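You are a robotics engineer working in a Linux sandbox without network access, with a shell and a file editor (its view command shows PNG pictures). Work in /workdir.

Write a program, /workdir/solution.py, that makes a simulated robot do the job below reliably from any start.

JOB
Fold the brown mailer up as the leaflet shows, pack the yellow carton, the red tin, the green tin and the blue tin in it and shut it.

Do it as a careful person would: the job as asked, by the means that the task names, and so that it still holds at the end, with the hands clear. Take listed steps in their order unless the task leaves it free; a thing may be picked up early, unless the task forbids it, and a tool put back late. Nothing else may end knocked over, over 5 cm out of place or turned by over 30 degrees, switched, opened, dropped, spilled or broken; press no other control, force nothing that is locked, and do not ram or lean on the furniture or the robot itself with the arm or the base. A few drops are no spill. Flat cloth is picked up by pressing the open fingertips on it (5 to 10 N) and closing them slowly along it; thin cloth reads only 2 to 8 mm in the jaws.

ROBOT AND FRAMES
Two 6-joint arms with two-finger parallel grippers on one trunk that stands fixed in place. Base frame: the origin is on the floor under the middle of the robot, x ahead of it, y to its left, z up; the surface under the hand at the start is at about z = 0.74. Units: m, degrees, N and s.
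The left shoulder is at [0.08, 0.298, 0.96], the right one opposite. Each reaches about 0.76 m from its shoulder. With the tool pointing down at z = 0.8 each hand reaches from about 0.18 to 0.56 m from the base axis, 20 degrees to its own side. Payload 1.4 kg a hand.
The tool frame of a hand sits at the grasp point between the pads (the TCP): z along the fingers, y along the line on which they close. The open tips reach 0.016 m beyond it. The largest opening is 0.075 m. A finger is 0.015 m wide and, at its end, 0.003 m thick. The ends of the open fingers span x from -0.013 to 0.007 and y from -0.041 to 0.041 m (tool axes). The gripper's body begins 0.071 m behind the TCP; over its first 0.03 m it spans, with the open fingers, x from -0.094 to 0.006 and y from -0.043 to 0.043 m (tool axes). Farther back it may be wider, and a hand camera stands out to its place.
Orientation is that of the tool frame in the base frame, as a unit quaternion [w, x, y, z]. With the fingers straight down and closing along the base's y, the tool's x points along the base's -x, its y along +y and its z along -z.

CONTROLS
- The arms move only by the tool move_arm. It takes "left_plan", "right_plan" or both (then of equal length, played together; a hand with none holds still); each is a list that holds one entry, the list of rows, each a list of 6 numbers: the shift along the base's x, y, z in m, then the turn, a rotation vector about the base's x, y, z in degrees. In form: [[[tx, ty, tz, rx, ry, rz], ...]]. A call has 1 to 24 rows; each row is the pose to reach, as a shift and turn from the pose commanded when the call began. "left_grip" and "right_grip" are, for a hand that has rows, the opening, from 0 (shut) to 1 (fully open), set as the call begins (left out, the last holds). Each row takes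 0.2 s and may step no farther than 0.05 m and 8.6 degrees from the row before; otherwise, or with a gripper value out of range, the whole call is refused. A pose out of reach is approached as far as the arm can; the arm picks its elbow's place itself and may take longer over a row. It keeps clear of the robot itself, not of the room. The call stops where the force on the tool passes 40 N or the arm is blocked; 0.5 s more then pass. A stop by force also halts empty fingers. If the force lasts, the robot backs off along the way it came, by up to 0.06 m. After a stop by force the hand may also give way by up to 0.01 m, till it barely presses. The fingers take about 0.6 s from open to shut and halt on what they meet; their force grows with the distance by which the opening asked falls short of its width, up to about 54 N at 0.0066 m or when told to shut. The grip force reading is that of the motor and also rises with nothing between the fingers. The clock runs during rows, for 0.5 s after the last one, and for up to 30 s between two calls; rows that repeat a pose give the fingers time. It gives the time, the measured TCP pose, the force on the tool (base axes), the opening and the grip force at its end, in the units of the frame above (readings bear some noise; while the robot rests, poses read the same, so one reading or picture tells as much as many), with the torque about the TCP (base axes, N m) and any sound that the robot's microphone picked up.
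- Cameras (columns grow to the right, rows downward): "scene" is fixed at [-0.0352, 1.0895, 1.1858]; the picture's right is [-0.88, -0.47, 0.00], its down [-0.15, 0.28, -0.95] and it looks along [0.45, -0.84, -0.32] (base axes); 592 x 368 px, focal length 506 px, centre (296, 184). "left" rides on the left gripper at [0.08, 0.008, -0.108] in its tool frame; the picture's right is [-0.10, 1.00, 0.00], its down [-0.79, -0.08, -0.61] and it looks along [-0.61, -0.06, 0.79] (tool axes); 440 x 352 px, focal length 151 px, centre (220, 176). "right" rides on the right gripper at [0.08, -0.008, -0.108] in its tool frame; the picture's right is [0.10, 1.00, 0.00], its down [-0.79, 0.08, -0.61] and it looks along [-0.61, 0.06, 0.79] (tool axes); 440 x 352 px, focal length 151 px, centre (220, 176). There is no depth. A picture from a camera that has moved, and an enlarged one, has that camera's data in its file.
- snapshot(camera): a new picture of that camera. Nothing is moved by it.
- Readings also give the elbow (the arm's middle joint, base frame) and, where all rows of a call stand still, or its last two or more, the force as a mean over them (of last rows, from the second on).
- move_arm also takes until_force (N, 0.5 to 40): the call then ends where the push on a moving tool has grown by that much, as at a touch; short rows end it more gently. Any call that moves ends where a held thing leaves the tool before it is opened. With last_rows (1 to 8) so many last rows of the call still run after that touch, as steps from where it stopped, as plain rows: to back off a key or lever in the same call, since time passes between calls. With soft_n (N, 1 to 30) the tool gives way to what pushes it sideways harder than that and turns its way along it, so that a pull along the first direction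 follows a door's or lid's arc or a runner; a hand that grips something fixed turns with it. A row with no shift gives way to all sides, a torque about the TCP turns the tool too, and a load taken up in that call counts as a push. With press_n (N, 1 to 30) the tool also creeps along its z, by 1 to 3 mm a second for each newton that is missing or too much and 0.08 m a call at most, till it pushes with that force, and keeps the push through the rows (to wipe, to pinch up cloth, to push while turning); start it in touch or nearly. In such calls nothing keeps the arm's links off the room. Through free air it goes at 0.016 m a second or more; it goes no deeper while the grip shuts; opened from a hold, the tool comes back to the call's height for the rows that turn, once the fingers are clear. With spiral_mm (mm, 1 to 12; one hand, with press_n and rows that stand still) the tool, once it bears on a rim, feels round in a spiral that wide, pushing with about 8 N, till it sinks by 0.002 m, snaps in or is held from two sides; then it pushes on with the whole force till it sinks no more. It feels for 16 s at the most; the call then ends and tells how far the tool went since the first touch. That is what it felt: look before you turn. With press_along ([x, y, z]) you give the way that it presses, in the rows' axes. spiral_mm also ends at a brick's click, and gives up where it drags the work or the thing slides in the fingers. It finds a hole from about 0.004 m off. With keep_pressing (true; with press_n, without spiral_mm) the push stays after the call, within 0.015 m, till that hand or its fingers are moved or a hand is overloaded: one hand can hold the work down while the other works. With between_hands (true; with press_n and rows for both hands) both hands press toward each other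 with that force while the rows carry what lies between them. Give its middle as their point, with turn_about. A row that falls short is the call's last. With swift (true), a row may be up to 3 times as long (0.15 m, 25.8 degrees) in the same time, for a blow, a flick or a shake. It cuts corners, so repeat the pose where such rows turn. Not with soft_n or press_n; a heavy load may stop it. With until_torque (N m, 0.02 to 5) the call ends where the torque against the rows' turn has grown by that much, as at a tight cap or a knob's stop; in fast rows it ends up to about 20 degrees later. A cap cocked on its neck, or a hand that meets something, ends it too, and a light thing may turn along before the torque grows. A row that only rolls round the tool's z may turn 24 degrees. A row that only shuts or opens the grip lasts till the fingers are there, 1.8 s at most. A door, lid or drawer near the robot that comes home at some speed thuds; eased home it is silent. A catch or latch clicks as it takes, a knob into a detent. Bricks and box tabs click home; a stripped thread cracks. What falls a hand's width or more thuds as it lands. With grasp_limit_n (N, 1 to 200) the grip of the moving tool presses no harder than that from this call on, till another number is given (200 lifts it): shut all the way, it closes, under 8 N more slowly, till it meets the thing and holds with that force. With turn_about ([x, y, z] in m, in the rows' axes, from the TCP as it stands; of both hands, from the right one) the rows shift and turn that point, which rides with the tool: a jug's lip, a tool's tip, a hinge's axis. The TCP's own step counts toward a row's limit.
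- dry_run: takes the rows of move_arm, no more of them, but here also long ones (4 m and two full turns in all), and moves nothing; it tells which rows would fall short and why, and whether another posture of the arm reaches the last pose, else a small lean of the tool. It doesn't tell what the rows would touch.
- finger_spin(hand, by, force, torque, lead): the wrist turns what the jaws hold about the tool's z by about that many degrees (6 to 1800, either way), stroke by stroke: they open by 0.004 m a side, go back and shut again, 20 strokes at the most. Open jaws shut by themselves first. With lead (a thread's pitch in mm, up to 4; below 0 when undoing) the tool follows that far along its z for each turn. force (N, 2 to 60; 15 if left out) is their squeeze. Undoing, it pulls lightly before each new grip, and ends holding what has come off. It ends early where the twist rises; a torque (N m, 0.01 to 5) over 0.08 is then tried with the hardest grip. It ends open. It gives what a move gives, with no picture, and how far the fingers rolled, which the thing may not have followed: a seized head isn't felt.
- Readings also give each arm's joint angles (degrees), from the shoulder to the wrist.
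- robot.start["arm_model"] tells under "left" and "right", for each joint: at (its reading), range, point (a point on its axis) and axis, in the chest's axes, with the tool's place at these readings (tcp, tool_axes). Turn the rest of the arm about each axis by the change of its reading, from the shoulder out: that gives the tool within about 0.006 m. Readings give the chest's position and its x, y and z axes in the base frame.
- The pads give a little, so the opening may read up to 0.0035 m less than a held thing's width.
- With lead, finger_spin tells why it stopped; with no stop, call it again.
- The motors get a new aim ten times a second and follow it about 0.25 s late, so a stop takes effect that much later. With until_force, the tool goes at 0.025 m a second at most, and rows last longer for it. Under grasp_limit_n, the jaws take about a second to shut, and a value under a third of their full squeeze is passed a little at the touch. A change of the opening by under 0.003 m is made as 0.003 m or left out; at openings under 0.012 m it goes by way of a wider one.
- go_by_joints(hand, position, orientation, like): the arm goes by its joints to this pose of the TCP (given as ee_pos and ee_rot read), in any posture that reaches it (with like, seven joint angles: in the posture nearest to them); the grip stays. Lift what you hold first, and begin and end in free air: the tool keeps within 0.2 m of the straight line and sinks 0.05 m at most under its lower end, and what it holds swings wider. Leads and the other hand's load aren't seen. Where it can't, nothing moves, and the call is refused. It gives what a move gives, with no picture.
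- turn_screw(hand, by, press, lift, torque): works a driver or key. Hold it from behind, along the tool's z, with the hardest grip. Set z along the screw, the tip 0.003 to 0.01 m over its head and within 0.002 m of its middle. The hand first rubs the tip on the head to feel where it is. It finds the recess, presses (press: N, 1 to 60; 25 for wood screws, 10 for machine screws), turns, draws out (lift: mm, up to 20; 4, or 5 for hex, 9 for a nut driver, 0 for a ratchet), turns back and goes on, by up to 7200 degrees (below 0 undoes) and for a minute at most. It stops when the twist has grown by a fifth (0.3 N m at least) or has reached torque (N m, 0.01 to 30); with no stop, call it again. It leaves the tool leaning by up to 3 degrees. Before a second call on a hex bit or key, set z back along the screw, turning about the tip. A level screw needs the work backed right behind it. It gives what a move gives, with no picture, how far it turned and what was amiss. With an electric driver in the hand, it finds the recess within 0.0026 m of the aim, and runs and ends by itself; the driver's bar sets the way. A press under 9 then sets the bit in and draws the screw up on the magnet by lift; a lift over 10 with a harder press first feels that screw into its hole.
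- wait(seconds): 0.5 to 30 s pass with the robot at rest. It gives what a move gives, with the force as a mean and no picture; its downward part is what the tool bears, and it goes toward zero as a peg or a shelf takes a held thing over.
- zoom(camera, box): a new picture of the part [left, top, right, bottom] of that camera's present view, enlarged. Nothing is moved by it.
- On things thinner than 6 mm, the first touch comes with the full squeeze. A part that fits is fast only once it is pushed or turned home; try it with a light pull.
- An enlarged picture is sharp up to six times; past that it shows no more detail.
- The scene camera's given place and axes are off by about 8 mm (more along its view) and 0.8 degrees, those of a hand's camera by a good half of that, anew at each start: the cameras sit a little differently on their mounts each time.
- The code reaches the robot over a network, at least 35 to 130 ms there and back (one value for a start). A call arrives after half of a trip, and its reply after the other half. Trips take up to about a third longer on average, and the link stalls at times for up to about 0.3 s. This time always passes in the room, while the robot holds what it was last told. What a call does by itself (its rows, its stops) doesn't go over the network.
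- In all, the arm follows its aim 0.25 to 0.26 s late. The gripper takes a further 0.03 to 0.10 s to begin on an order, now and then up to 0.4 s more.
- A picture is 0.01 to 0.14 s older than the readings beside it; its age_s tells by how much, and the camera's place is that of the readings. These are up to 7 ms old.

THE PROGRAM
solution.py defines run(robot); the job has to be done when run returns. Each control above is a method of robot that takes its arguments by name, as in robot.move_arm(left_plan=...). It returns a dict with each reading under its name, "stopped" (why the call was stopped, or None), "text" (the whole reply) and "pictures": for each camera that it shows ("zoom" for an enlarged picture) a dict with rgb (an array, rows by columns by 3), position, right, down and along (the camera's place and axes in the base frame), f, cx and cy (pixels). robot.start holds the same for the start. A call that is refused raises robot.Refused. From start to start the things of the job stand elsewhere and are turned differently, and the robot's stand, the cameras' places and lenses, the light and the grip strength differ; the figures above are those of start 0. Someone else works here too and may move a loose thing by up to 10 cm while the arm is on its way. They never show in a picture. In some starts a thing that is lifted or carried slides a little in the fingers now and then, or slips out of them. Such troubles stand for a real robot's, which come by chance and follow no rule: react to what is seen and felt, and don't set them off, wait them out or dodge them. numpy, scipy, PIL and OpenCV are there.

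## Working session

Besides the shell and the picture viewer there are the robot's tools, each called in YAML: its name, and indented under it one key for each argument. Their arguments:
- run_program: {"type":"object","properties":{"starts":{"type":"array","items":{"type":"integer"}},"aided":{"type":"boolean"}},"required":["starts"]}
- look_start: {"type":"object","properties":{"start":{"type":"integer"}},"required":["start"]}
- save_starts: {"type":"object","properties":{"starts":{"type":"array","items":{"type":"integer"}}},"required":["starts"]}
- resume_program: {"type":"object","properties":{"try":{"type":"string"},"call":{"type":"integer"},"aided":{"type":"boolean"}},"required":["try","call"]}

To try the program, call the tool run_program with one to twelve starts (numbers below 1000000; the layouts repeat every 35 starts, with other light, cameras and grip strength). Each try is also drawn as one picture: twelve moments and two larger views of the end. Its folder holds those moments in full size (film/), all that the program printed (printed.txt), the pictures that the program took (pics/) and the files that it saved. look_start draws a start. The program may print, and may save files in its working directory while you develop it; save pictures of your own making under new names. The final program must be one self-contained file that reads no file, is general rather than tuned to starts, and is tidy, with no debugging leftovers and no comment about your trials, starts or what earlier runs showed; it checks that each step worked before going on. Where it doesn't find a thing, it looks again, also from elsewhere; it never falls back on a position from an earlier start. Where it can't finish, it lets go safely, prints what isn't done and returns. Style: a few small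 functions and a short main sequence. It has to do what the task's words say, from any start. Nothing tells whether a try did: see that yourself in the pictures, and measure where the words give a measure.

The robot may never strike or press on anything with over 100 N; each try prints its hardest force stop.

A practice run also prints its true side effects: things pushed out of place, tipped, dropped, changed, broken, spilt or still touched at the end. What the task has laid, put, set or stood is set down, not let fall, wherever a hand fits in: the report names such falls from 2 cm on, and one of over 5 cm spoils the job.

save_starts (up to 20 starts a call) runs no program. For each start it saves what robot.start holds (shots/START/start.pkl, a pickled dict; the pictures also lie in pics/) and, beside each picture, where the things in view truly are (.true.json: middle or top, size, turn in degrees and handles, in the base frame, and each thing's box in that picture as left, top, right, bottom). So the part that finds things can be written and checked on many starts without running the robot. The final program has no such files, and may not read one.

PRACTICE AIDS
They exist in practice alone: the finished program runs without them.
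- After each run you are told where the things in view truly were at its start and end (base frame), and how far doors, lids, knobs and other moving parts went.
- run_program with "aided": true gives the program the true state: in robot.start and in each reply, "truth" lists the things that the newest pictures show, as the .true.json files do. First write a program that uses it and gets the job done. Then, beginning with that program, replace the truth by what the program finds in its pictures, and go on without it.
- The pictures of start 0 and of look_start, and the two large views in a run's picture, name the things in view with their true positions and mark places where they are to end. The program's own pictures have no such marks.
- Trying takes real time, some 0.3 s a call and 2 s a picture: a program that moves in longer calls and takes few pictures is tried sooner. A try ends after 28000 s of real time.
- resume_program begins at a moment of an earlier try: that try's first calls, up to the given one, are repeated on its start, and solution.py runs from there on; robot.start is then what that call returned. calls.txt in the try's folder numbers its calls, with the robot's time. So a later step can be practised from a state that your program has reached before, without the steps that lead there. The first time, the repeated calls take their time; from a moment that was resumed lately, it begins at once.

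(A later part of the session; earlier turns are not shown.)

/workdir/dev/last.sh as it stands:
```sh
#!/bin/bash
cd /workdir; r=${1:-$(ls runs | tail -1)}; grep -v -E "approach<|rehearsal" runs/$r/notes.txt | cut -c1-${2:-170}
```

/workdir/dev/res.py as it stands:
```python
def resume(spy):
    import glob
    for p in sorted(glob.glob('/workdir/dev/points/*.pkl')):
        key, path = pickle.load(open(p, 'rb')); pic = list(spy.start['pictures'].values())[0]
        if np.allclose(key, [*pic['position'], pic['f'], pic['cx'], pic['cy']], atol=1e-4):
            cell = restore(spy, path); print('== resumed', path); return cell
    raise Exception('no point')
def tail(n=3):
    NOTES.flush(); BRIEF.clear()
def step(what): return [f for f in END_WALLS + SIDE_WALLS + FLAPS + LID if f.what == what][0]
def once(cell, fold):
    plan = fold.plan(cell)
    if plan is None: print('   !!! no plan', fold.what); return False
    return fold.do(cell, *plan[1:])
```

run_program:
  starts: [5,2,12,7,3,8]
  aided: true

```text
start 5: the program ran to its end; ended at 2239 s after 1338 calls; force stops 2, the hardest at 40 N; side effects: none; picture: runs/084_start5/film.png
truly, at the start (base frame, m): brown mailer middle [0.333, -0.05, 0.741], turned -90.0 degrees; yellow carton middle [0.304, -0.343, 0.751], turned 176.0 degrees; brown mailer inside top [0.337, -0.05, 0.743], turned -90.0 degrees; red tin middle [0.274, 0.276, 0.75], turned 125.0 degrees; green tin middle [0.427, 0.25, 0.75], turned 134.0 degrees; blue tin middle [0.425, -0.421, 0.75], turned -58.0 degrees; brown mailer left outer wall middle [0.334, 0.086, 0.741], turned to 0.0 degrees (shut 90.0, open 0.0); brown mailer left wall top middle [0.335, 0.122, 0.741], turned to 0.0 degrees (shut 90.0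, open 0.0); brown mailer right outer wall middle [0.332, -0.186, 0.741], turned to 0.0 degrees (shut 90.0, open 0.0); brown mailer right wall top middle [0.332, -0.222, 0.741], turned to 0.0 degrees (shut 90.0, open 0.0); brown mailer right back ear middle [0.427, -0.18, 0.741], turned to 0.0 degrees (shut 90.0, open 0.0); brown mailer left inner wall middle [0.335, 0.157, 0.741], turned to 0.0 degrees (shut 90.0, open 0.0); brown mailer right inner wall middle [0.332, -0.257, 0.741], turned to 0.0 degrees (shut 90.0, open 0.0); brown mailer left front ear middle [0.239, 0.079, 0.741], turned to -0.0 degrees (shut 90.0, open 0.0); brown mailer left back ear middle [0.43, 0.078, 0.741], turned to 0.0 degrees (shut 90.0, open 0.0); brown mailer right front ear middle [0.237, -0.178, 0.741], turned to -0.0 degrees (shut 90.0, open 0.0)
truly, at the end (base frame, m): brown mailer middle [0.362, -0.042, 0.741], turned -131.0 degrees; brown mailer left wall top middle [0.428, 0.033, 0.807], turned to 87.4 degrees (shut 90.0, open 0.0); brown mailer right wall top middle [0.295, -0.117, 0.807], turned to 89.2 degrees (shut 90.0, open 0.0); brown mailer left front ear middle [0.401, 0.057, 0.773], turned to 89.6 degrees (shut 90.0, open 0.0); brown mailer right lid wing middle [0.301, -0.111, 0.78], turned to 90.1 degrees (shut 90.0, open 0.0); brown mailer left lid wing middle [0.42, 0.025, 0.78], turned to 97.2 degrees (shut 90.0, open 0.0); brown mailer right outer wall middle [0.293, -0.12, 0.774], turned to 89.6 degrees (shut 90.0, open 0.0); brown mailer left outer wall middle [0.43, 0.036, 0.774], turned to 89.6 degrees (shut 90.0, open 0.0); brown mailer right inner wall middle [0.298, -0.114, 0.775], turned to 90.2 degrees (shut 90.0, open 0.0); brown mailer left inner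 wall middle [0.425, 0.03, 0.775], turned to 92.0 degrees (shut 90.0, open 0.0); brown mailer back wall middle [0.409, -0.084, 0.774], turned to 91.2 degrees (shut 90.0, open 0.0); brown mailer lid middle [0.362, -0.042, 0.804], turned to 91.0 degrees (shut 90.0, open 0.0); brown mailer front wall middle [0.313, 0.001, 0.774], turned to 89.2 degrees (shut 90.0, open 0.0); brown mailer tuck flap middle [0.315, -0.001, 0.773], turned to 88.7 degrees (shut 90.0, open 0.0); leaflet middle [0.635, 0.377, 0.873], turned -91.0 degrees
truly, parts that move: brown mailer left outer wall turns from 90 (shut) to 0 (open) degrees: 0 at the start, -0.3 to 90.7 on the way, 89.6 at the end; brown mailer left wall top turns from 90 (shut) to 0 (open) degrees: 0 at the start, -2.8 to 93.6 on the way, 87.4 at the end; brown mailer right outer wall turns from 90 (shut) to 0 (open) degrees: 0 at the start, -0.2 to 90.4 on the way, 89.6 at the end; brown mailer right wall top turns from 90 (shut) to 0 (open) degrees: 0 at the start, -1.5 to 98.2 on the way, 89.2 at the end; brown mailer right back ear turns from 90 (shut) to 0 (open) degrees: 0 at the start, -31.8 to 154.9 on the way, 89.6 at the end; brown mailer left inner wall turns from 90 (shut) to 0 (open) degrees: 0 at the start, -0.1 to 107.8 on the way, 92 at the end; brown mailer right inner wall turns from 90 (shut) to 0 (open) degrees: 0 at the start, -0.1 to 105.4 on the way, 90.2 at the end; brown mailer left front ear turns from 90 (shut) to 0 (open) degrees: -0 at the start, -38.3 to 151.2 on the way, 89.6 at the end
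!!! NOT DONE pry up the right wing 262
STOP 453 stopped in row 16 (right hand): the force on the tool passed its limit at 40 N (t
!!! back_off 453 Failed('a hand bumped into something')
!!! withdraw left Failed('a hand bumped into something')
STOP 827 stopped in row 2 (left hand): the held thing left the tool; the commanded pose is
!!! back_off 1063 Failed('the right hand finds no free way')
!!! withdraw left Failed('the right hand finds no free way')
!!! withdraw right Failed('the right hand finds no free way')
end 1338 real 1504 cpu 132

start 2: the program ran to its end; ended at 2148 s after 1321 calls; force stops 0; side effects: none; picture: runs/084_start2/film.png
truly, at the start (base frame, m): brown mailer middle [0.309, -0.028, 0.741], turned -98.0 degrees; yellow carton middle [0.377, -0.406, 0.751], turned -22.0 degrees; brown mailer inside top [0.313, -0.029, 0.743], turned -98.0 degrees; red tin middle [0.398, 0.273, 0.75], turned -35.0 degrees; green tin middle [0.448, 0.178, 0.75], turned -97.0 degrees; blue tin middle [0.259, -0.339, 0.75], turned -143.0 degrees; brown mailer left outer wall middle [0.328, 0.106, 0.741], turned to 0.0 degrees (shut 90.0, open 0.0); brown mailer left wall top middle [0.334, 0.142, 0.741], turned to 0.0 degrees (shut 90.0, open 0.0); brown mailer left inner wall middle [0.339, 0.177, 0.741], turned to 0.0 degrees (shut 90.0, open 0.0); brown mailer left front ear middle [0.233, 0.113, 0.741], turned to -0.0 degrees (shut 90.0, open 0.0); brown mailer left back ear middle [0.422, 0.086, 0.741], turned to 0.0 degrees (shut 90.0, open 0.0); brown mailer right wall top middle [0.284, -0.198, 0.741], turned to 0.0 degrees (shut 90.0, open 0.0); brown mailer right inner wall middle [0.279, -0.233, 0.741], turned to 0.0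 degrees (shut 90.0, open 0.0); brown mailer right outer wall middle [0.289, -0.163, 0.741], turned to 0.0 degrees (shut 90.0, open 0.0); brown mailer right back ear middle [0.385, -0.169, 0.741], turned to 0.0 degrees (shut 90.0, open 0.0); brown mailer front wall middle [0.214, -0.014, 0.741], turned to 0.0 degrees (shut 90.0, open 0.0)
truly, at the end (base frame, m): brown mailer middle [0.368, -0.042, 0.741], turned -131.0 degrees; brown mailer left wall top middle [0.434, 0.033, 0.806], turned to 91.9 degrees (shut 90.0, open 0.0); brown mailer right wall top middle [0.302, -0.117, 0.806], turned to 90.4 degrees (shut 90.0, open 0.0); brown mailer left front ear middle [0.407, 0.057, 0.773], turned to 89.6 degrees (shut 90.0, open 0.0); brown mailer left lid wing middle [0.426, 0.024, 0.78], turned to 100.6 degrees (shut 90.0, open 0.0); brown mailer left outer wall middle [0.436, 0.036, 0.774], turned to 89.6 degrees (shut 90.0, open 0.0); brown mailer left inner wall middle [0.431, 0.03, 0.774], turned to 87.4 degrees (shut 90.0, open 0.0); brown mailer right lid wing middle [0.307, -0.111, 0.78], turned to 89.6 degrees (shut 90.0, open 0.0); brown mailer right outer wall middle [0.299, -0.12, 0.774], turned to 89.6 degrees (shut 90.0, open 0.0); brown mailer lid middle [0.368, -0.042, 0.804], turned to 90.9 degrees (shut 90.0, open 0.0); brown mailer right inner wall middle [0.304, -0.115, 0.774], turned to 88.9 degrees (shut 90.0, open 0.0); brown mailer front wall middle [0.319, 0.0, 0.774], turned to 89.2 degrees (shut 90.0, open 0.0); brown mailer tuck flap middle [0.322, -0.002, 0.773], turned to 88.7 degrees (shut 90.0, open 0.0); brown mailer back wall middle [0.415, -0.084, 0.774], turned to 91.2 degrees (shut 90.0, open 0.0); leaflet middle [0.645, 0.405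, 0.873], turned -85.0 degrees
truly, parts that move: brown mailer left outer wall turns from 90 (shut) to 0 (open) degrees: 0 at the start, -0.2 to 90.4 on the way, 89.6 at the end; brown mailer left wall top turns from 90 (shut) to 0 (open) degrees: 0 at the start, -3.2 to 98 on the way, 91.9 at the end; brown mailer left inner wall turns from 90 (shut) to 0 (open) degrees: 0 at the start, -0.1 to 104.6 on the way, 87.4 at the end; brown mailer left front ear turns from 90 (shut) to 0 (open) degrees: -0 at the start, -43.4 to 151.6 on the way, 89.6 at the end; brown mailer left back ear turns from 90 (shut) to 0 (open) degrees: 0 at the start, -32.4 to 150.4 on the way, 89.6 at the end; brown mailer right wall top turns from 90 (shut) to 0 (open) degrees: 0 at the start, -2.4 to 98.4 on the way, 90.4 at the end; brown mailer right inner wall turns from 90 (shut) to 0 (open) degrees: 0 at the start, 0 to 104.9 on the way, 88.9 at the end; brown mailer right outer wall turns from 90 (shut) to 0 (open) degrees: 0 at the start, -0.3 to 90.4 on the way, 89.6 at the end
!!! NOT DONE pry up the front 293
end 1321 real 1499 cpu 135

start 12: the program ran to its end; ended at 2244 s after 1349 calls; force stops 0; side effects: none; picture: runs/084_start12/film.png
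truly, at the start (base frame, m): brown mailer middle [0.326, -0.021, 0.741], turned -102.0 degrees; yellow carton middle [0.453, -0.303, 0.751], turned -6.0 degrees; brown mailer inside top [0.33, -0.022, 0.743], turned -102.0 degrees; red tin middle [0.269, 0.283, 0.75], turned -12.0 degrees; green tin middle [0.454, 0.36, 0.75], turned 133.0 degrees; blue tin middle [0.249, -0.343, 0.75], turned 82.0 degrees; brown mailer left outer wall middle [0.355, 0.112, 0.741], turned to 0.0 degrees (shut 90.0, open 0.0); brown mailer right back ear middle [0.391, -0.167, 0.741], turned to 0.0 degrees (shut 90.0, open 0.0); brown mailer left front ear middle [0.26, 0.125, 0.741], turned to -0.0 degrees (shut 90.0, open 0.0); brown mailer left wall top middle [0.363, 0.147, 0.741], turned to 0.0 degrees (shut 90.0, open 0.0); brown mailer right outer wall middle [0.297, -0.154, 0.741], turned to 0.0 degrees (shut 90.0, open 0.0); brown mailer right wall top middle [0.289, -0.189, 0.741], turned to 0.0 degrees (shut 90.0, open 0.0); brown mailer right inner wall middle [0.281, -0.224, 0.741], turned to 0.0 degrees (shut 90.0, open 0.0); brown mailer left inner wall middle [0.37, 0.181, 0.741], turned to 0.0 degrees (shut 90.0, open 0.0); brown mailer left back ear middle [0.446, 0.084, 0.741], turned to 0.0 degrees (shut 90.0, open 0.0); brown mailer right lid wing middle [0.489, -0.176, 0.741], turned to 0.0 degrees (shut 90.0, open 0.0)
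truly, at the end (base frame, m): brown mailer middle [0.356, -0.019, 0.741], turned -131.0 degrees; brown mailer left wall top middle [0.422, 0.057, 0.807], turned to 89.4 degrees (shut 90.0, open 0.0); brown mailer left lid wing middle [0.415, 0.049, 0.78], turned to 95.2 degrees (shut 90.0, open 0.0); brown mailer left outer wall middle [0.424, 0.059, 0.774], turned to 89.6 degrees (shut 90.0, open 0.0); brown mailer left inner wall middle [0.42, 0.054, 0.775], turned to 90.0 degrees (shut 90.0, open 0.0); brown mailer right wall top middle [0.291, -0.095, 0.807], turned to 89.6 degrees (shut 90.0, open 0.0); brown mailer lid middle [0.357, -0.019, 0.804], turned to 91.0 degrees (shut 90.0, open 0.0); brown mailer front wall middle [0.308, 0.023, 0.774], turned to 89.2 degrees (shut 90.0, open 0.0); brown mailer tuck flap middle [0.31, 0.021, 0.773], turned to 88.7 degrees (shut 90.0, open 0.0); brown mailer right lid wing middle [0.296, -0.089, 0.78], turned to 89.1 degrees (shut 90.0, open 0.0); brown mailer right outer wall middle [0.289, -0.097, 0.774], turned to 89.6 degrees (shut 90.0, open 0.0); brown mailer right inner wall middle [0.293, -0.092, 0.775], turned to 89.8 degrees (shut 90.0, open 0.0); brown mailer back wall middle [0.404, -0.061, 0.774], turned to 91.2 degrees (shut 90.0, open 0.0); leaflet middle [0.623, 0.466, 0.873], turned -86.0 degrees
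truly, parts that move: brown mailer left outer wall turns from 90 (shut) to 0 (open) degrees: 0 at the start, -0.2 to 90.4 on the way, 89.6 at the end; brown mailer right back ear turns from 90 (shut) to 0 (open) degrees: 0 at the start, -27.8 to 156.1 on the way, 89.6 at the end; brown mailer left front ear turns from 90 (shut) to 0 (open) degrees: -0 at the start, -56 to 148.3 on the way, 89.6 at the end; brown mailer left wall top turns from 90 (shut) to 0 (open) degrees: 0 at the start, -0.5 to 98.5 on the way, 89.4 at the end; brown mailer right outer wall turns from 90 (shut) to 0 (open) degrees: 0 at the start, -0.2 to 90.5 on the way, 89.6 at the end; brown mailer right wall top turns from 90 (shut) to 0 (open) degrees: 0 at the start, -0.2 to 99.4 on the way, 89.6 at the end; brown mailer right inner wall turns from 90 (shut) to 0 (open) degrees: 0 at the start, -0.1 to 101.1 on the way, 89.8 at the end; brown mailer left inner wall turns from 90 (shut) to 0 (open) degrees: 0 at the start, -0.1 to 105.9 on the way, 90 at the end
!!! NOT DONE pry up the front 287
!!! withdraw left Failed('the card does not give way')
!!! NOT DONE turn in the left front ear 653
end 1349 real 1551 cpu 143

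start 7: the program ran to its end; ended at 2692 s after 1569 calls; force stops 2, the hardest at 47 N; side effects: none; picture: runs/084_start7/film.png
truly, at the start (base frame, m): brown mailer middle [0.283, -0.076, 0.741], turned -122.0 degrees; yellow carton middle [0.206, -0.376, 0.751], turned 113.0 degrees; brown mailer inside top [0.287, -0.078, 0.743], turned -122.0 degrees; red tin middle [0.274, 0.206, 0.75], turned -175.0 degrees; green tin middle [0.417, 0.22, 0.75], turned -131.0 degrees; blue tin middle [0.289, -0.523, 0.75], turned 92.0 degrees; brown mailer left front ear middle [0.27, 0.084, 0.741], turned to -0.0 degrees (shut 90.0, open 0.0); brown mailer left outer wall middle [0.355, 0.04, 0.741], turned to 0.0 degrees (shut 90.0, open 0.0); brown mailer front wall middle [0.202, -0.025, 0.741], turned to 0.0 degrees (shut 90.0, open 0.0); brown mailer left wall top middle [0.374, 0.07, 0.741], turned to 0.0 degrees (shut 90.0, open 0.0); brown mailer right back ear middle [0.296, -0.235, 0.741], turned to 0.0 degrees (shut 90.0, open 0.0); brown mailer left inner wall middle [0.393, 0.1, 0.741], turned to 0.0 degrees (shut 90.0, open 0.0); brown mailer left back ear middle [0.432, -0.017, 0.741], turned to 0.0 degrees (shut 90.0, open 0.0); brown mailer right lid wing middle [0.385, -0.276, 0.741], turned to 0.0 degrees (shut 90.0, open 0.0); brown mailer back wall middle [0.365, -0.127, 0.741], turned to -0.0 degrees (shut 90.0, open 0.0); brown mailer right outer wall middle [0.212, -0.191, 0.741], turned to 0.0 degrees (shut 90.0, open 0.0)
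truly, at the end (base frame, m): brown mailer middle [0.371, -0.039, 0.741], turned -131.0 degrees; brown mailer right wall top middle [0.306, -0.115, 0.806], turned to 91.7 degrees (shut 90.0, open 0.0); brown mailer left wall top middle [0.436, 0.037, 0.807], turned to 89.5 degrees (shut 90.0, open 0.0); brown mailer right lid wing middle [0.312, -0.108, 0.78], turned to 91.8 degrees (shut 90.0, open 0.0); brown mailer right outer wall middle [0.304, -0.117, 0.774], turned to 89.6 degrees (shut 90.0, open 0.0); brown mailer right inner wall middle [0.308, -0.112, 0.774], turned to 87.7 degrees (shut 90.0, open 0.0); brown mailer left lid wing middle [0.428, 0.027, 0.78], turned to 101.6 degrees (shut 90.0, open 0.0); brown mailer left outer wall middle [0.439, 0.04, 0.774], turned to 89.6 degrees (shut 90.0, open 0.0); brown mailer left inner wall middle [0.434, 0.034, 0.775], turned to 89.9 degrees (shut 90.0, open 0.0); brown mailer lid middle [0.371, -0.039, 0.804], turned to 91.0 degrees (shut 90.0, open 0.0); brown mailer back wall middle [0.419, -0.08, 0.774], turned to 91.1 degrees (shut 90.0, open 0.0); leaflet middle [0.62, 0.265, 0.873], turned -95.0 degrees; brown mailer front wall middle [0.322, 0.003, 0.774], turned to 89.2 degrees (shut 90.0, open 0.0); brown mailer tuck flap middle [0.325, 0.001, 0.773], turned to 88.6 degrees (shut 90.0, open 0.0)
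truly, parts that move: brown mailer left front ear turns from 90 (shut) to 0 (open) degrees: -0 at the start, -43.6 to 151.5 on the way, 89.6 at the end; brown mailer left outer wall turns from 90 (shut) to 0 (open) degrees: 0 at the start, -0.3 to 91.2 on the way, 89.6 at the end; brown mailer front wall turns from 90 (shut) to 0 (open) degrees: 0 at the start, 0 to 150.7 on the way, 89.2 at the end; brown mailer left wall top turns from 90 (shut) to 0 (open) degrees: 0 at the start, -2.8 to 92.4 on the way, 89.5 at the end; brown mailer right back ear turns from 90 (shut) to 0 (open) degrees: 0 at the start, -32.4 to 154.7 on the way, 89.6 at the end; brown mailer left inner wall turns from 90 (shut) to 0 (open) degrees: 0 at the start, 0 to 111.4 on the way, 89.9 at the end; brown mailer left back ear turns from 90 (shut) to 0 (open) degrees: 0 at the start, -32.4 to 145.6 on the way, 89.6 at the end; brown mailer right lid wing turns from 90 (shut) to 0 (open) degrees: 0 at the start, -23.3 to 156.9 on the way, 91.8 at the end
STOP 175 stopped in row 1 (right hand): the force on the tool passed its limit at 40 N (th
!!! withdraw right Failed('a hand bumped into something')
!!! NOT DONE pry up the right wing 183
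STOP 496 stopped in row 3 (right hand): the force on the tool passed its limit at 47 N (th
!!! withdraw right Failed('a hand bumped into something')
!!! NOT DONE pry up the right inner 504
end 1569 real 2119 cpu 421

start 3: the program ran to its end; ended at 2108 s after 1269 calls; force stops 0; side effects: none; picture: runs/084_start3/film.png
truly, at the start (base frame, m): brown mailer middle [0.409, 0.044, 0.741], turned -102.0 degrees; yellow carton middle [0.407, -0.295, 0.751], turned -52.0 degrees; brown mailer inside top [0.413, 0.043, 0.743], turned -102.0 degrees; red tin middle [0.297, 0.311, 0.75], turned -78.0 degrees; green tin middle [0.39, 0.312, 0.75], turned 101.0 degrees; blue tin middle [0.498, -0.206, 0.75], turned -96.0 degrees; brown mailer left front ear middle [0.342, 0.189, 0.741], turned to -0.0 degrees (shut 90.0, open 0.0); brown mailer left outer wall middle [0.437, 0.177, 0.741], turned to 0.0 degrees (shut 90.0, open 0.0); brown mailer left wall top middle [0.444, 0.212, 0.741], turned to 0.0 degrees (shut 90.0, open 0.0); brown mailer left inner wall middle [0.452, 0.247, 0.741], turned to 0.0 degrees (shut 90.0, open 0.0); brown mailer front wall middle [0.315, 0.064, 0.741], turned to 0.0 degrees (shut 90.0, open 0.0); brown mailer right wall top middle [0.373, -0.124, 0.741], turned to 0.0 degrees (shut 90.0, open 0.0); brown mailer right front ear middle [0.289, -0.062, 0.741], turned to -0.0 degrees (shut 90.0, open 0.0); brown mailer right inner wall middle [0.366, -0.159, 0.741], turned to 0.0 degrees (shut 90.0, open 0.0); brown mailer right outer wall middle [0.381, -0.089, 0.741], turned to 0.0 degrees (shut 90.0, open 0.0); brown mailer left back ear middle [0.529, 0.15, 0.741], turned to 0.0 degrees (shut 90.0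, open 0.0)
truly, at the end (base frame, m): brown mailer middle [0.359, -0.03, 0.741], turned -129.0 degrees; brown mailer left wall top middle [0.422, 0.047, 0.806], turned to 90.8 degrees (shut 90.0, open 0.0); brown mailer left front ear middle [0.394, 0.07, 0.773], turned to 89.6 degrees (shut 90.0, open 0.0); brown mailer left lid wing middle [0.416, 0.04, 0.78], turned to 91.7 degrees (shut 90.0, open 0.0); brown mailer left outer wall middle [0.424, 0.05, 0.774], turned to 89.6 degrees (shut 90.0, open 0.0); brown mailer left inner wall middle [0.419, 0.044, 0.774], turned to 88.6 degrees (shut 90.0, open 0.0); brown mailer right wall top middle [0.295, -0.108, 0.807], turned to 80.7 degrees (shut 90.0, open 0.0); brown mailer lid middle [0.359, -0.031, 0.804], turned to 91.0 degrees (shut 90.0, open 0.0); brown mailer front wall middle [0.308, 0.01, 0.774], turned to 89.2 degrees (shut 90.0, open 0.0); brown mailer tuck flap middle [0.311, 0.008, 0.773], turned to 88.7 degrees (shut 90.0, open 0.0); brown mailer right lid wing middle [0.3, -0.102, 0.78], turned to 89.1 degrees (shut 90.0, open 0.0); brown mailer right outer wall middle [0.293, -0.111, 0.774], turned to 89.6 degrees (shut 90.0, open 0.0); brown mailer right inner wall middle [0.298, -0.105, 0.776], turned to 98.6 degrees (shut 90.0, open 0.0); brown mailer back wall middle [0.408, -0.07, 0.774], turned to 91.2 degrees (shut 90.0, open 0.0); leaflet middle [0.643, 0.447, 0.873], turned -90.0 degrees
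truly, parts that move: brown mailer left front ear turns from 90 (shut) to 0 (open) degrees: -0 at the start, -36.7 to 149.5 on the way, 89.6 at the end; brown mailer left outer wall turns from 90 (shut) to 0 (open) degrees: 0 at the start, -0.2 to 90.4 on the way, 89.6 at the end; brown mailer left wall top turns from 90 (shut) to 0 (open) degrees: 0 at the start, -0.8 to 97.9 on the way, 90.8 at the end; brown mailer left inner wall turns from 90 (shut) to 0 (open) degrees: 0 at the start, -0.1 to 102.4 on the way, 88.6 at the end; brown mailer front wall turns from 90 (shut) to 0 (open) degrees: 0 at the start, 0 to 148.9 on the way, 89.2 at the end; brown mailer right wall top turns from 90 (shut) to 0 (open) degrees: 0 at the start, -0.1 to 93 on the way, 80.7 at the end; brown mailer right front ear turns from 90 (shut) to 0 (open) degrees: -0 at the start, -18.9 to 149.2 on the way, 89.6 at the end; brown mailer right inner wall turns from 90 (shut) to 0 (open) degrees: 0 at the start, 0 to 107.7 on the way, 98.6 at the end
!!! NOT DONE pry up the front 242
STOP 930 stopped in row 2 (right hand): the held thing left the tool; the commanded pose i
end 1269 real 1459 cpu 134

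start 8: the program ran to its end; ended at 2143 s after 1274 calls; force stops 0; side effects: none; picture: runs/084_start8/film.png
truly, at the start (base frame, m): brown mailer middle [0.336, 0.009, 0.741], turned -105.0 degrees; yellow carton middle [0.21, -0.316, 0.751], turned -15.0 degrees; brown mailer inside top [0.339, 0.008, 0.743], turned -105.0 degrees; red tin middle [0.228, 0.318, 0.75], turned -8.0 degrees; green tin middle [0.395, 0.379, 0.75], turned 19.0 degrees; blue tin middle [0.453, -0.342, 0.75], turned 34.0 degrees; brown mailer right outer wall middle [0.299, -0.122, 0.741], turned to 0.0 degrees (shut 90.0, open 0.0); brown mailer right wall top middle [0.29, -0.156, 0.741], turned to 0.0 degrees (shut 90.0, open 0.0); brown mailer right back ear middle [0.393, -0.14, 0.741], turned to 0.0 degrees (shut 90.0, open 0.0); brown mailer left front ear middle [0.278, 0.159, 0.741], turned to -0.0 degrees (shut 90.0, open 0.0); brown mailer left outer wall middle [0.372, 0.14, 0.741], turned to 0.0 degrees (shut 90.0, open 0.0); brown mailer right inner wall middle [0.28, -0.19, 0.741], turned to 0.0 degrees (shut 90.0, open 0.0); brown mailer left wall top middle [0.381, 0.175, 0.741], turned to 0.0 degrees (shut 90.0, open 0.0); brown mailer right front ear middle [0.21, -0.089, 0.741], turned to -0.0 degrees (shut 90.0, open 0.0); brown mailer front wall middle [0.243, 0.035, 0.741], turned to 0.0 degrees (shut 90.0, open 0.0); brown mailer left inner wall middle [0.391, 0.209, 0.741], turned to 0.0 degrees (shut 90.0, open 0.0)
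truly, at the end (base frame, m): brown mailer middle [0.376, -0.026, 0.741], turned -127.0 degrees; brown mailer right wall top middle [0.316, -0.106, 0.806], turned to 91.3 degrees (shut 90.0, open 0.0); brown mailer left wall top middle [0.437, 0.053, 0.807], turned to 88.9 degrees (shut 90.0, open 0.0); brown mailer right lid wing middle [0.32, -0.1, 0.78], turned to 89.1 degrees (shut 90.0, open 0.0); brown mailer left front ear middle [0.409, 0.075, 0.773], turned to 89.6 degrees (shut 90.0, open 0.0); brown mailer right outer wall middle [0.314, -0.109, 0.774], turned to 89.6 degrees (shut 90.0, open 0.0); brown mailer right inner wall middle [0.318, -0.103, 0.774], turned to 88.1 degrees (shut 90.0, open 0.0); brown mailer left outer wall middle [0.439, 0.056, 0.774], turned to 89.6 degrees (shut 90.0, open 0.0); brown mailer left lid wing middle [0.431, 0.044, 0.78], turned to 97.0 degrees (shut 90.0, open 0.0); brown mailer left inner wall middle [0.435, 0.05, 0.775], turned to 90.5 degrees (shut 90.0, open 0.0); brown mailer back wall middle [0.427, -0.065, 0.774], turned to 91.1 degrees (shut 90.0, open 0.0); brown mailer lid middle [0.377, -0.027, 0.804], turned to 91.0 degrees (shut 90.0, open 0.0); brown mailer front wall middle [0.325, 0.013, 0.774], turned to 89.2 degrees (shut 90.0, open 0.0); brown mailer tuck flap middle [0.328, 0.011, 0.773], turned to 88.6 degrees (shut 90.0, open 0.0); leaflet middle [0.59, 0.419, 0.873], turned -94.0 degrees
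truly, parts that move: brown mailer right outer wall turns from 90 (shut) to 0 (open) degrees: 0 at the start, -0.2 to 90.5 on the way, 89.6 at the end; brown mailer right wall top turns from 90 (shut) to 0 (open) degrees: 0 at the start, -0.2 to 99.2 on the way, 91.3 at the end; brown mailer right back ear turns from 90 (shut) to 0 (open) degrees: 0 at the start, -32.8 to 157.2 on the way, 89.6 at the end; brown mailer left front ear turns from 90 (shut) to 0 (open) degrees: -0 at the start, -54.9 to 153.4 on the way, 89.6 at the end; brown mailer left outer wall turns from 90 (shut) to 0 (open) degrees: 0 at the start, -0.2 to 90.4 on the way, 89.6 at the end; brown mailer right inner wall turns from 90 (shut) to 0 (open) degrees: 0 at the start, 0 to 106.9 on the way, 88.1 at the end; brown mailer left wall top turns from 90 (shut) to 0 (open) degrees: 0 at the start, -0.4 to 95.9 on the way, 88.9 at the end; brown mailer right front ear turns from 90 (shut) to 0 (open) degrees: -0 at the start, -30.1 to 154.9 on the way, 89.6 at the end
!!! no plan
end 1274 real 1432 cpu 134
```

View /workdir/runs/084_start3/film.png

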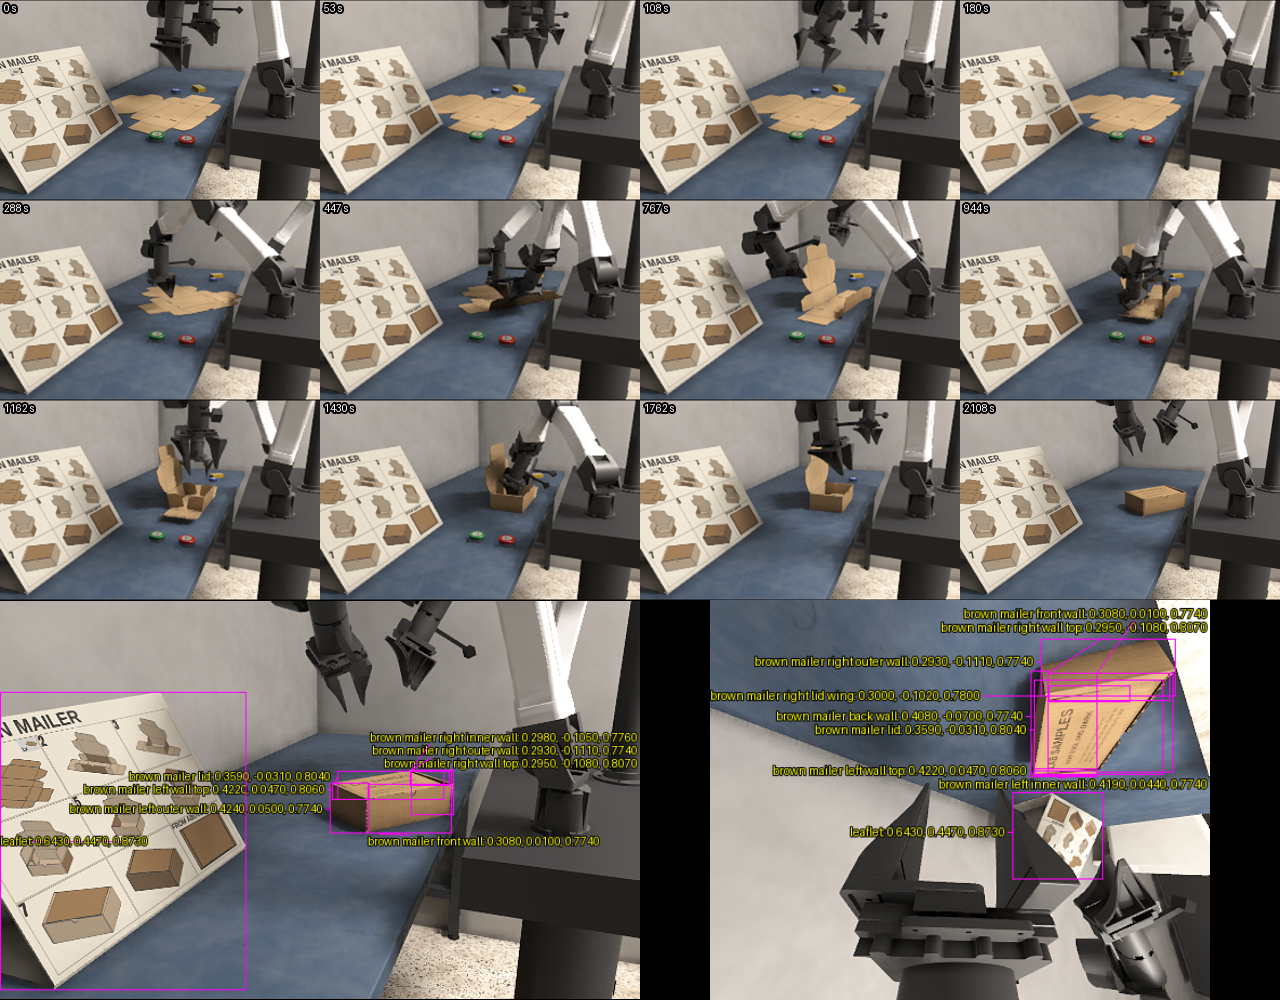

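```bash
cd /workdir; cp -r src /tmp/src_084; python3 dev/rolls.py 9 084 | grep -v draw | cut -c1-170; dev/last.sh 084_start3 200 | awk '/roll over the right/{f=1} f' | grep -v "peek" | tail -42
```

```text
084_12 778 rais L 68/8/31 32/?/18 56/?/18 80/?/18 90/6/23 90/17/35 90/40/36 87/82/32 88/93/31 f91,91 b84,85 e90,90
084_12 829 roll L 64/69/22 75/70/23 88/66/22 90/80/26 90/93/29 90/96/40 90/98/52 90/98/61 90/85/79 90/71/103 90/74/106 90/74/106 CLICK872 90/81/99 90/81/99 f90,90 b88,88 
084_12 950 rais R ?/9/35 32/?/20 57/?/20 82/?/20 90/8/26 90/19/37 90/44/37 90/67/21 88/98/30 f90,90 b88,88 e90,90
084_12 1000 roll R 66/68/23 75/70/24 86/69/24 90/77/26 89/92/31 90/99/38 90/99/51 90/99/61 90/93/69 89/76/94 90/79/101 90/79/101 CLICK1043 90/82/99 90/84/96 f89,89 b?,? e
084_2 727 rais L 64/9/37 30/?/21 56/?/21 78/2/21 90/5/24 90/13/38 90/34/45 81/74/38 83/75/37 f91,91 b84,84 e90,91
084_2 775 roll L 70/60/28 78/61/29 90/59/28 90/72/35 90/84/38 90/95/42 90/97/53 90/98/62 90/89/74 89/74/98 90/76/104 90/76/105 90/78/102 CLICK818 90/81/100 f86,86 b86,87 
084_2 897 rais R ?/9/36 31/?/20 56/?/20 79/?/20 90/6/25 90/14/36 90/49/36 85/85/32 85/85/33 f88,88 b?,? e91,?
084_2 946 roll R 67/64/25 76/68/27 88/66/26 90/76/29 90/88/34 89/98/38 89/98/53 89/98/63 90/84/81 90/71/105 90/76/105 90/75/105 90/78/102 CLICK990 90/81/99 f90,90 b?,? e9
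084_3 681 rais L 64/10/37 30/?/20 55/?/20 79/2/20 90/3/21 90/12/36 90/32/44 79/74/35 82/75/33 f90,90 b84,84 e89,93
084_3 727 roll L 67/62/28 76/61/29 88/59/28 90/72/32 90/83/37 90/95/40 90/98/53 90/98/63 90/90/73 89/73/100 90/78/102 90/78/102 CLICK765 90/80/100 90/84/97 f86,86 b86,88 
084_3 847 rais R ?/9/37 30/?/21 57/?/21 80/2/21 90/5/24 90/13/38 90/35/42 84/81/36 84/82/36 f88,88 b88,88 e89,92
084_3 899 roll R 67/63/26 74/66/28 84/66/28 82/78/32 84/64/63 STOP 87/77/64 88/83/66 89/93/70 89/88/76 90/72/103 90/73/108 90/72/108 90/77/103 90/80/101 CLICK958 f89,88 b
084_5 735 rais L 66/9/36 31/?/21 57/?/21 79/?/21 90/4/24 91/15/42 91/34/44 80/71/39 86/71/38 f85,85 b83,84 e90,98
084_5 785 roll L 72/58/28 79/59/29 89/58/29 90/72/36 90/82/39 90/92/44 90/94/57 90/94/68 90/72/99 90/69/108 90/74/106 90/73/107 90/78/103 STOP CLICK828 90/80/100 f85,85 b
084_5 911 rais R ?/9/33 31/?/19 55/?/19 78/?/19 90/7/24 90/16/35 90/50/33 87/90/32 87/90/33 f88,88 b?,? e90,?
084_5 961 roll R 66/67/22 74/70/24 85/71/24 87/82/28 89/92/30 89/98/40 89/98/53 89/98/64 89/93/70 89/74/98 90/75/105 90/75/105 CLICK1009 90/80/100 90/81/100 f90,90 b?,? e
084_7 996 rais L 67/9/35 32/?/20 58/?/20 81/?/20 90/7/28 91/13/38 91/35/43 86/64/42 91/64/42 f85,85 b79,81 e102,100
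084_7 1045 roll L 73/55/29 82/56/30 90/56/30 91/69/40 90/77/46 90/86/52 89/90/70 89/91/70 90/69/111 90/69/111 90/70/110 90/76/104 CLICK1092 f85,85 b85,85 e90,90 gap 30.2,
084_7 1165 rais R ?/8/33 32/?/19 56/?/19 80/?/19 90/6/22 90/18/37 90/50/35 89/82/31 88/92/31 f88,88 b88,88 e92,?
084_7 1213 roll R 67/67/23 76/69/24 87/67/24 90/78/26 89/91/31 90/99/37 90/99/50 90/99/60 90/88/75 89/76/95 90/73/107 90/73/107 90/80/101 CLICK1260 90/82/98 f90,90 b?,? e
084_8 699 rais L 66/9/35 31/?/20 56/?/20 79/?/20 90/6/25 90/14/38 90/40/42 79/75/34 89/75/33 f91,91 b84,86 e91,106
084_8 746 roll L 69/60/27 79/61/28 89/60/28 90/72/32 90/85/36 90/94/42 90/96/53 90/96/65 90/91/72 89/72/101 90/73/107 90/73/107 90/77/103 CLICK789 90/81/99 f85,85 b87,87 
084_8 869 rais R ?/8/30 33/?/18 59/?/18 82/?/18 90/10/27 90/24/35 90/45/34 88/86/30 88/96/29 f88,88 b88,88 e91,91
084_8 919 roll R 66/70/21 76/70/22 89/68/21 90/80/24 90/95/29 90/99/36 90/99/51 90/99/61 90/97/64 89/77/94 90/73/107 90/73/107 90/80/101 CLICK967 90/82/98 f90,90 b?,? e90
   [917] take<do [385.1 -76.5  -2.3] err [ 8.1 -4.5 -0.3] n452 s0.001 LW=-4(0)
   STOP 930 stopped in row 2 (right hand): the held thing left the tool; the commanded pose is now the measured one shove<roll_side<do
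   [952] after roll_side: [380. -70.   0. 742.   0.] RT=79 front=88 RFE=90 RI=100 LFE=90 RO=90 LI=88 RBE=90 LT=92 LO=90
   SOUND 958 heard: click, click press_down<roll_side<do
   [961] after roll_side: [380. -70.   0. 742.   0.] front=89 RT=81 LFE=90 LI=88 RFE=90 LT=92 RI=98 RO=90 LO=90 RW=3
   [968] inspect<do [388.2 -74.3  -0.9] err [ 8.2 -4.3 -0.9] n893 s0.002 LW=-2(0) RFE=90 RBE=90 RW=1(3) RO=93 RT=78(81) RI=90
== 968 move yellow carton [ 382.6 -639.3   45.3] -> [ 379.3 -132.1   -0.9]  (real 1085, waited 935)
   plan right 12 8 [-0.4 -0.4 -0.8] [ 0.5 -0.2 -0.8]
   [974] located yellow carton [ 377.2 -644.    44.5] err [-1.8 -9. ] z 0.751 tilt 0
   [995] located yellow carton [ 373.2 -130.8   -1.4] err [ 7.2 -2.8] z 0.754 tilt 0
== 995 move red tin [306.6 311.5   2.1] -> [408.7 -49.6  -0.9]  (real 1108, waited 957)
   plan left 12 12 [ 0.3  0.6 -0.7] [ 0.7 -0.  -0.7]
   [1001] located red tin [305.4 307.6  -5. ] err [ 8.4 -3.4] z 0.750 tilt 0
   [1020] located red tin [412.9 -49.5   5.5] err [ 9.9 -3.5] z 0.753 tilt 0
== 1020 move green tin [399.1 311.4   6. ] -> [362.2 -18.8  -0.9]  (real 1136, waited 984)
   plan left 12 8 [ 0.2  0.  -1. ] [ 0.2  0.2 -0.9]
   [1029] located green tin [476.  349.4   3.6] err [11.  -3.6] z 0.750 tilt 0
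   plan left 12 8 [ 0.2  0.  -1. ] [ 0.2  0.2 -0.9]
   [1033] located green tin [476.1 352.6   1. ] err [11.1 -0.4] z 0.750 tilt 0
   [1051] located green tin [364.1 -19.3   8.3] err [ 7.1 -2.3] z 0.753 tilt 0
== 1051 move blue tin [ 379.6 -519.9   -2.8] -> [361.2 -77.8  -0.9]  (real 1166, waited 1010)
   plan right 12 5 [ 0.2 -0.  -1. ] [ 0.2 -0.  -1. ]
   [1057] located blue tin [ 379.8 -519.5   -0.6] err [ 3.8 -2.5] z 0.750 tilt 0
   [1075] located blue tin [359.4 -80.    4.8] err [ 8.4 -4. ] z 0.753 tilt 0
   all packed []
   [1083] inspect<pack [388.4 -75.8  -1. ] err [ 8.4 -5.8 -1. ] n853 s0.003 RT=90(81) RI=90(98)
== 1083 bring [388.4 -75.8  -1. ]  (real 1197, waited 1037)
== 1083 fold the left wing left 8/5  (real 1198, waited 1037)
   [1098] take<do [389.4 -75.3  -0.8] err [ 8.4 -5.3 -0.8] n488 s0.004 RT=90(81) RI=90(98)
   [1124] inspect<do [389.8 -76.2  -0.8] err [ 8.8 -6.2 -0.8] n945 s0.004 LW=93(92) RW=2(3) RT=90(81)
== 1124 fold the right wing right 12/5  (real 1263, waited 1100)
   [1140] take<do [389.7 -77.1  -1. ] err [ 8.7 -6.1 -0. ] n452 s0.006 RI=90(99)
   [1167] inspect<do [390.1 -76.9  -0.9] err [ 8.1 -6.9 -0.9] n903 s0.004 LW=91(92) RW=93(89) RT=90(81)
== 1167 fold the tuck left 10/2  (real 1330, waited 1166)
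   [1183] take<do [391.5 -77.6  -0.8] err [ 8.5 -7.6 -0.8] n399 s0.001 RW=95(89) RT=90(81) RI=90(99)
   [1206] inspect<do [392.9 -78.3  -1.2] err [ 8.9 -7.3 -0.2] n1071 s0.004 lid=2(-1) tuck=62(60) LW=91(92) RW=92(89) RT=90(81)
== 1206 bring [360. -30. -40.]  (real 1396, waited 1230)
   [1222] take<pull [392.6 -76.9  -1.1] err [ 8.6 -5.9 -0.1] n317 s0.001 
   [1230] inspect<bring [364.1 -32.3 -39.3] err [ 8.1 -5.3 -0.3] n780 s0.002 RT=90(81)
== 1230 shut the lid right 8  (real 1418, waited 1251)
   [1269] inspect<do [365.6 -37.4 -39.8] err [ 6.6 -7.4 -0.8] n895 s0.004 lid=92(91) tuck=85 LW=91(92) RW=88 RT=90(81)
== end 1269 real 1459 waited 1292 cpu 134
```

```bash
cd /workdir && ls && wc -l src/*.py && cat dev/mk.sh && cat dev/last.sh && ls runs 2>/dev/null | tail -10
```

```text
__pycache__
dev
pics
runs
shots
solution.py
src
src_old
start0
   180 src/10_geometry.py
   123 src/20_mailer.py
   269 src/30_vision.py
   124 src/40_arm.py
   225 src/50_cell.py
   146 src/60_calibrate.py
   269 src/70_strokes.py
   213 src/75_goods.py
   263 src/80_folding.py
    67 src/85_closing.py
   138 src/86_steps.py
   151 src/88_main.py
  2168 total
#!/bin/bash
cd /workdir; cat src/[1-8]*.py dev/harness.py dev/res.py $(for e in "$@"; do echo dev/$e.py; done) > solution.py; python3 -m py_compile solution.py
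#!/bin/bash
cd /workdir; r=${1:-$(ls runs | tail -1)}; grep -v -E "approach<|rehearsal" runs/$r/notes.txt | cut -c1-${2:-170}
080_start8
081_start8
082_start3
083_start8
084_start12
084_start2
084_start3
084_start5
084_start7
084_start8
```

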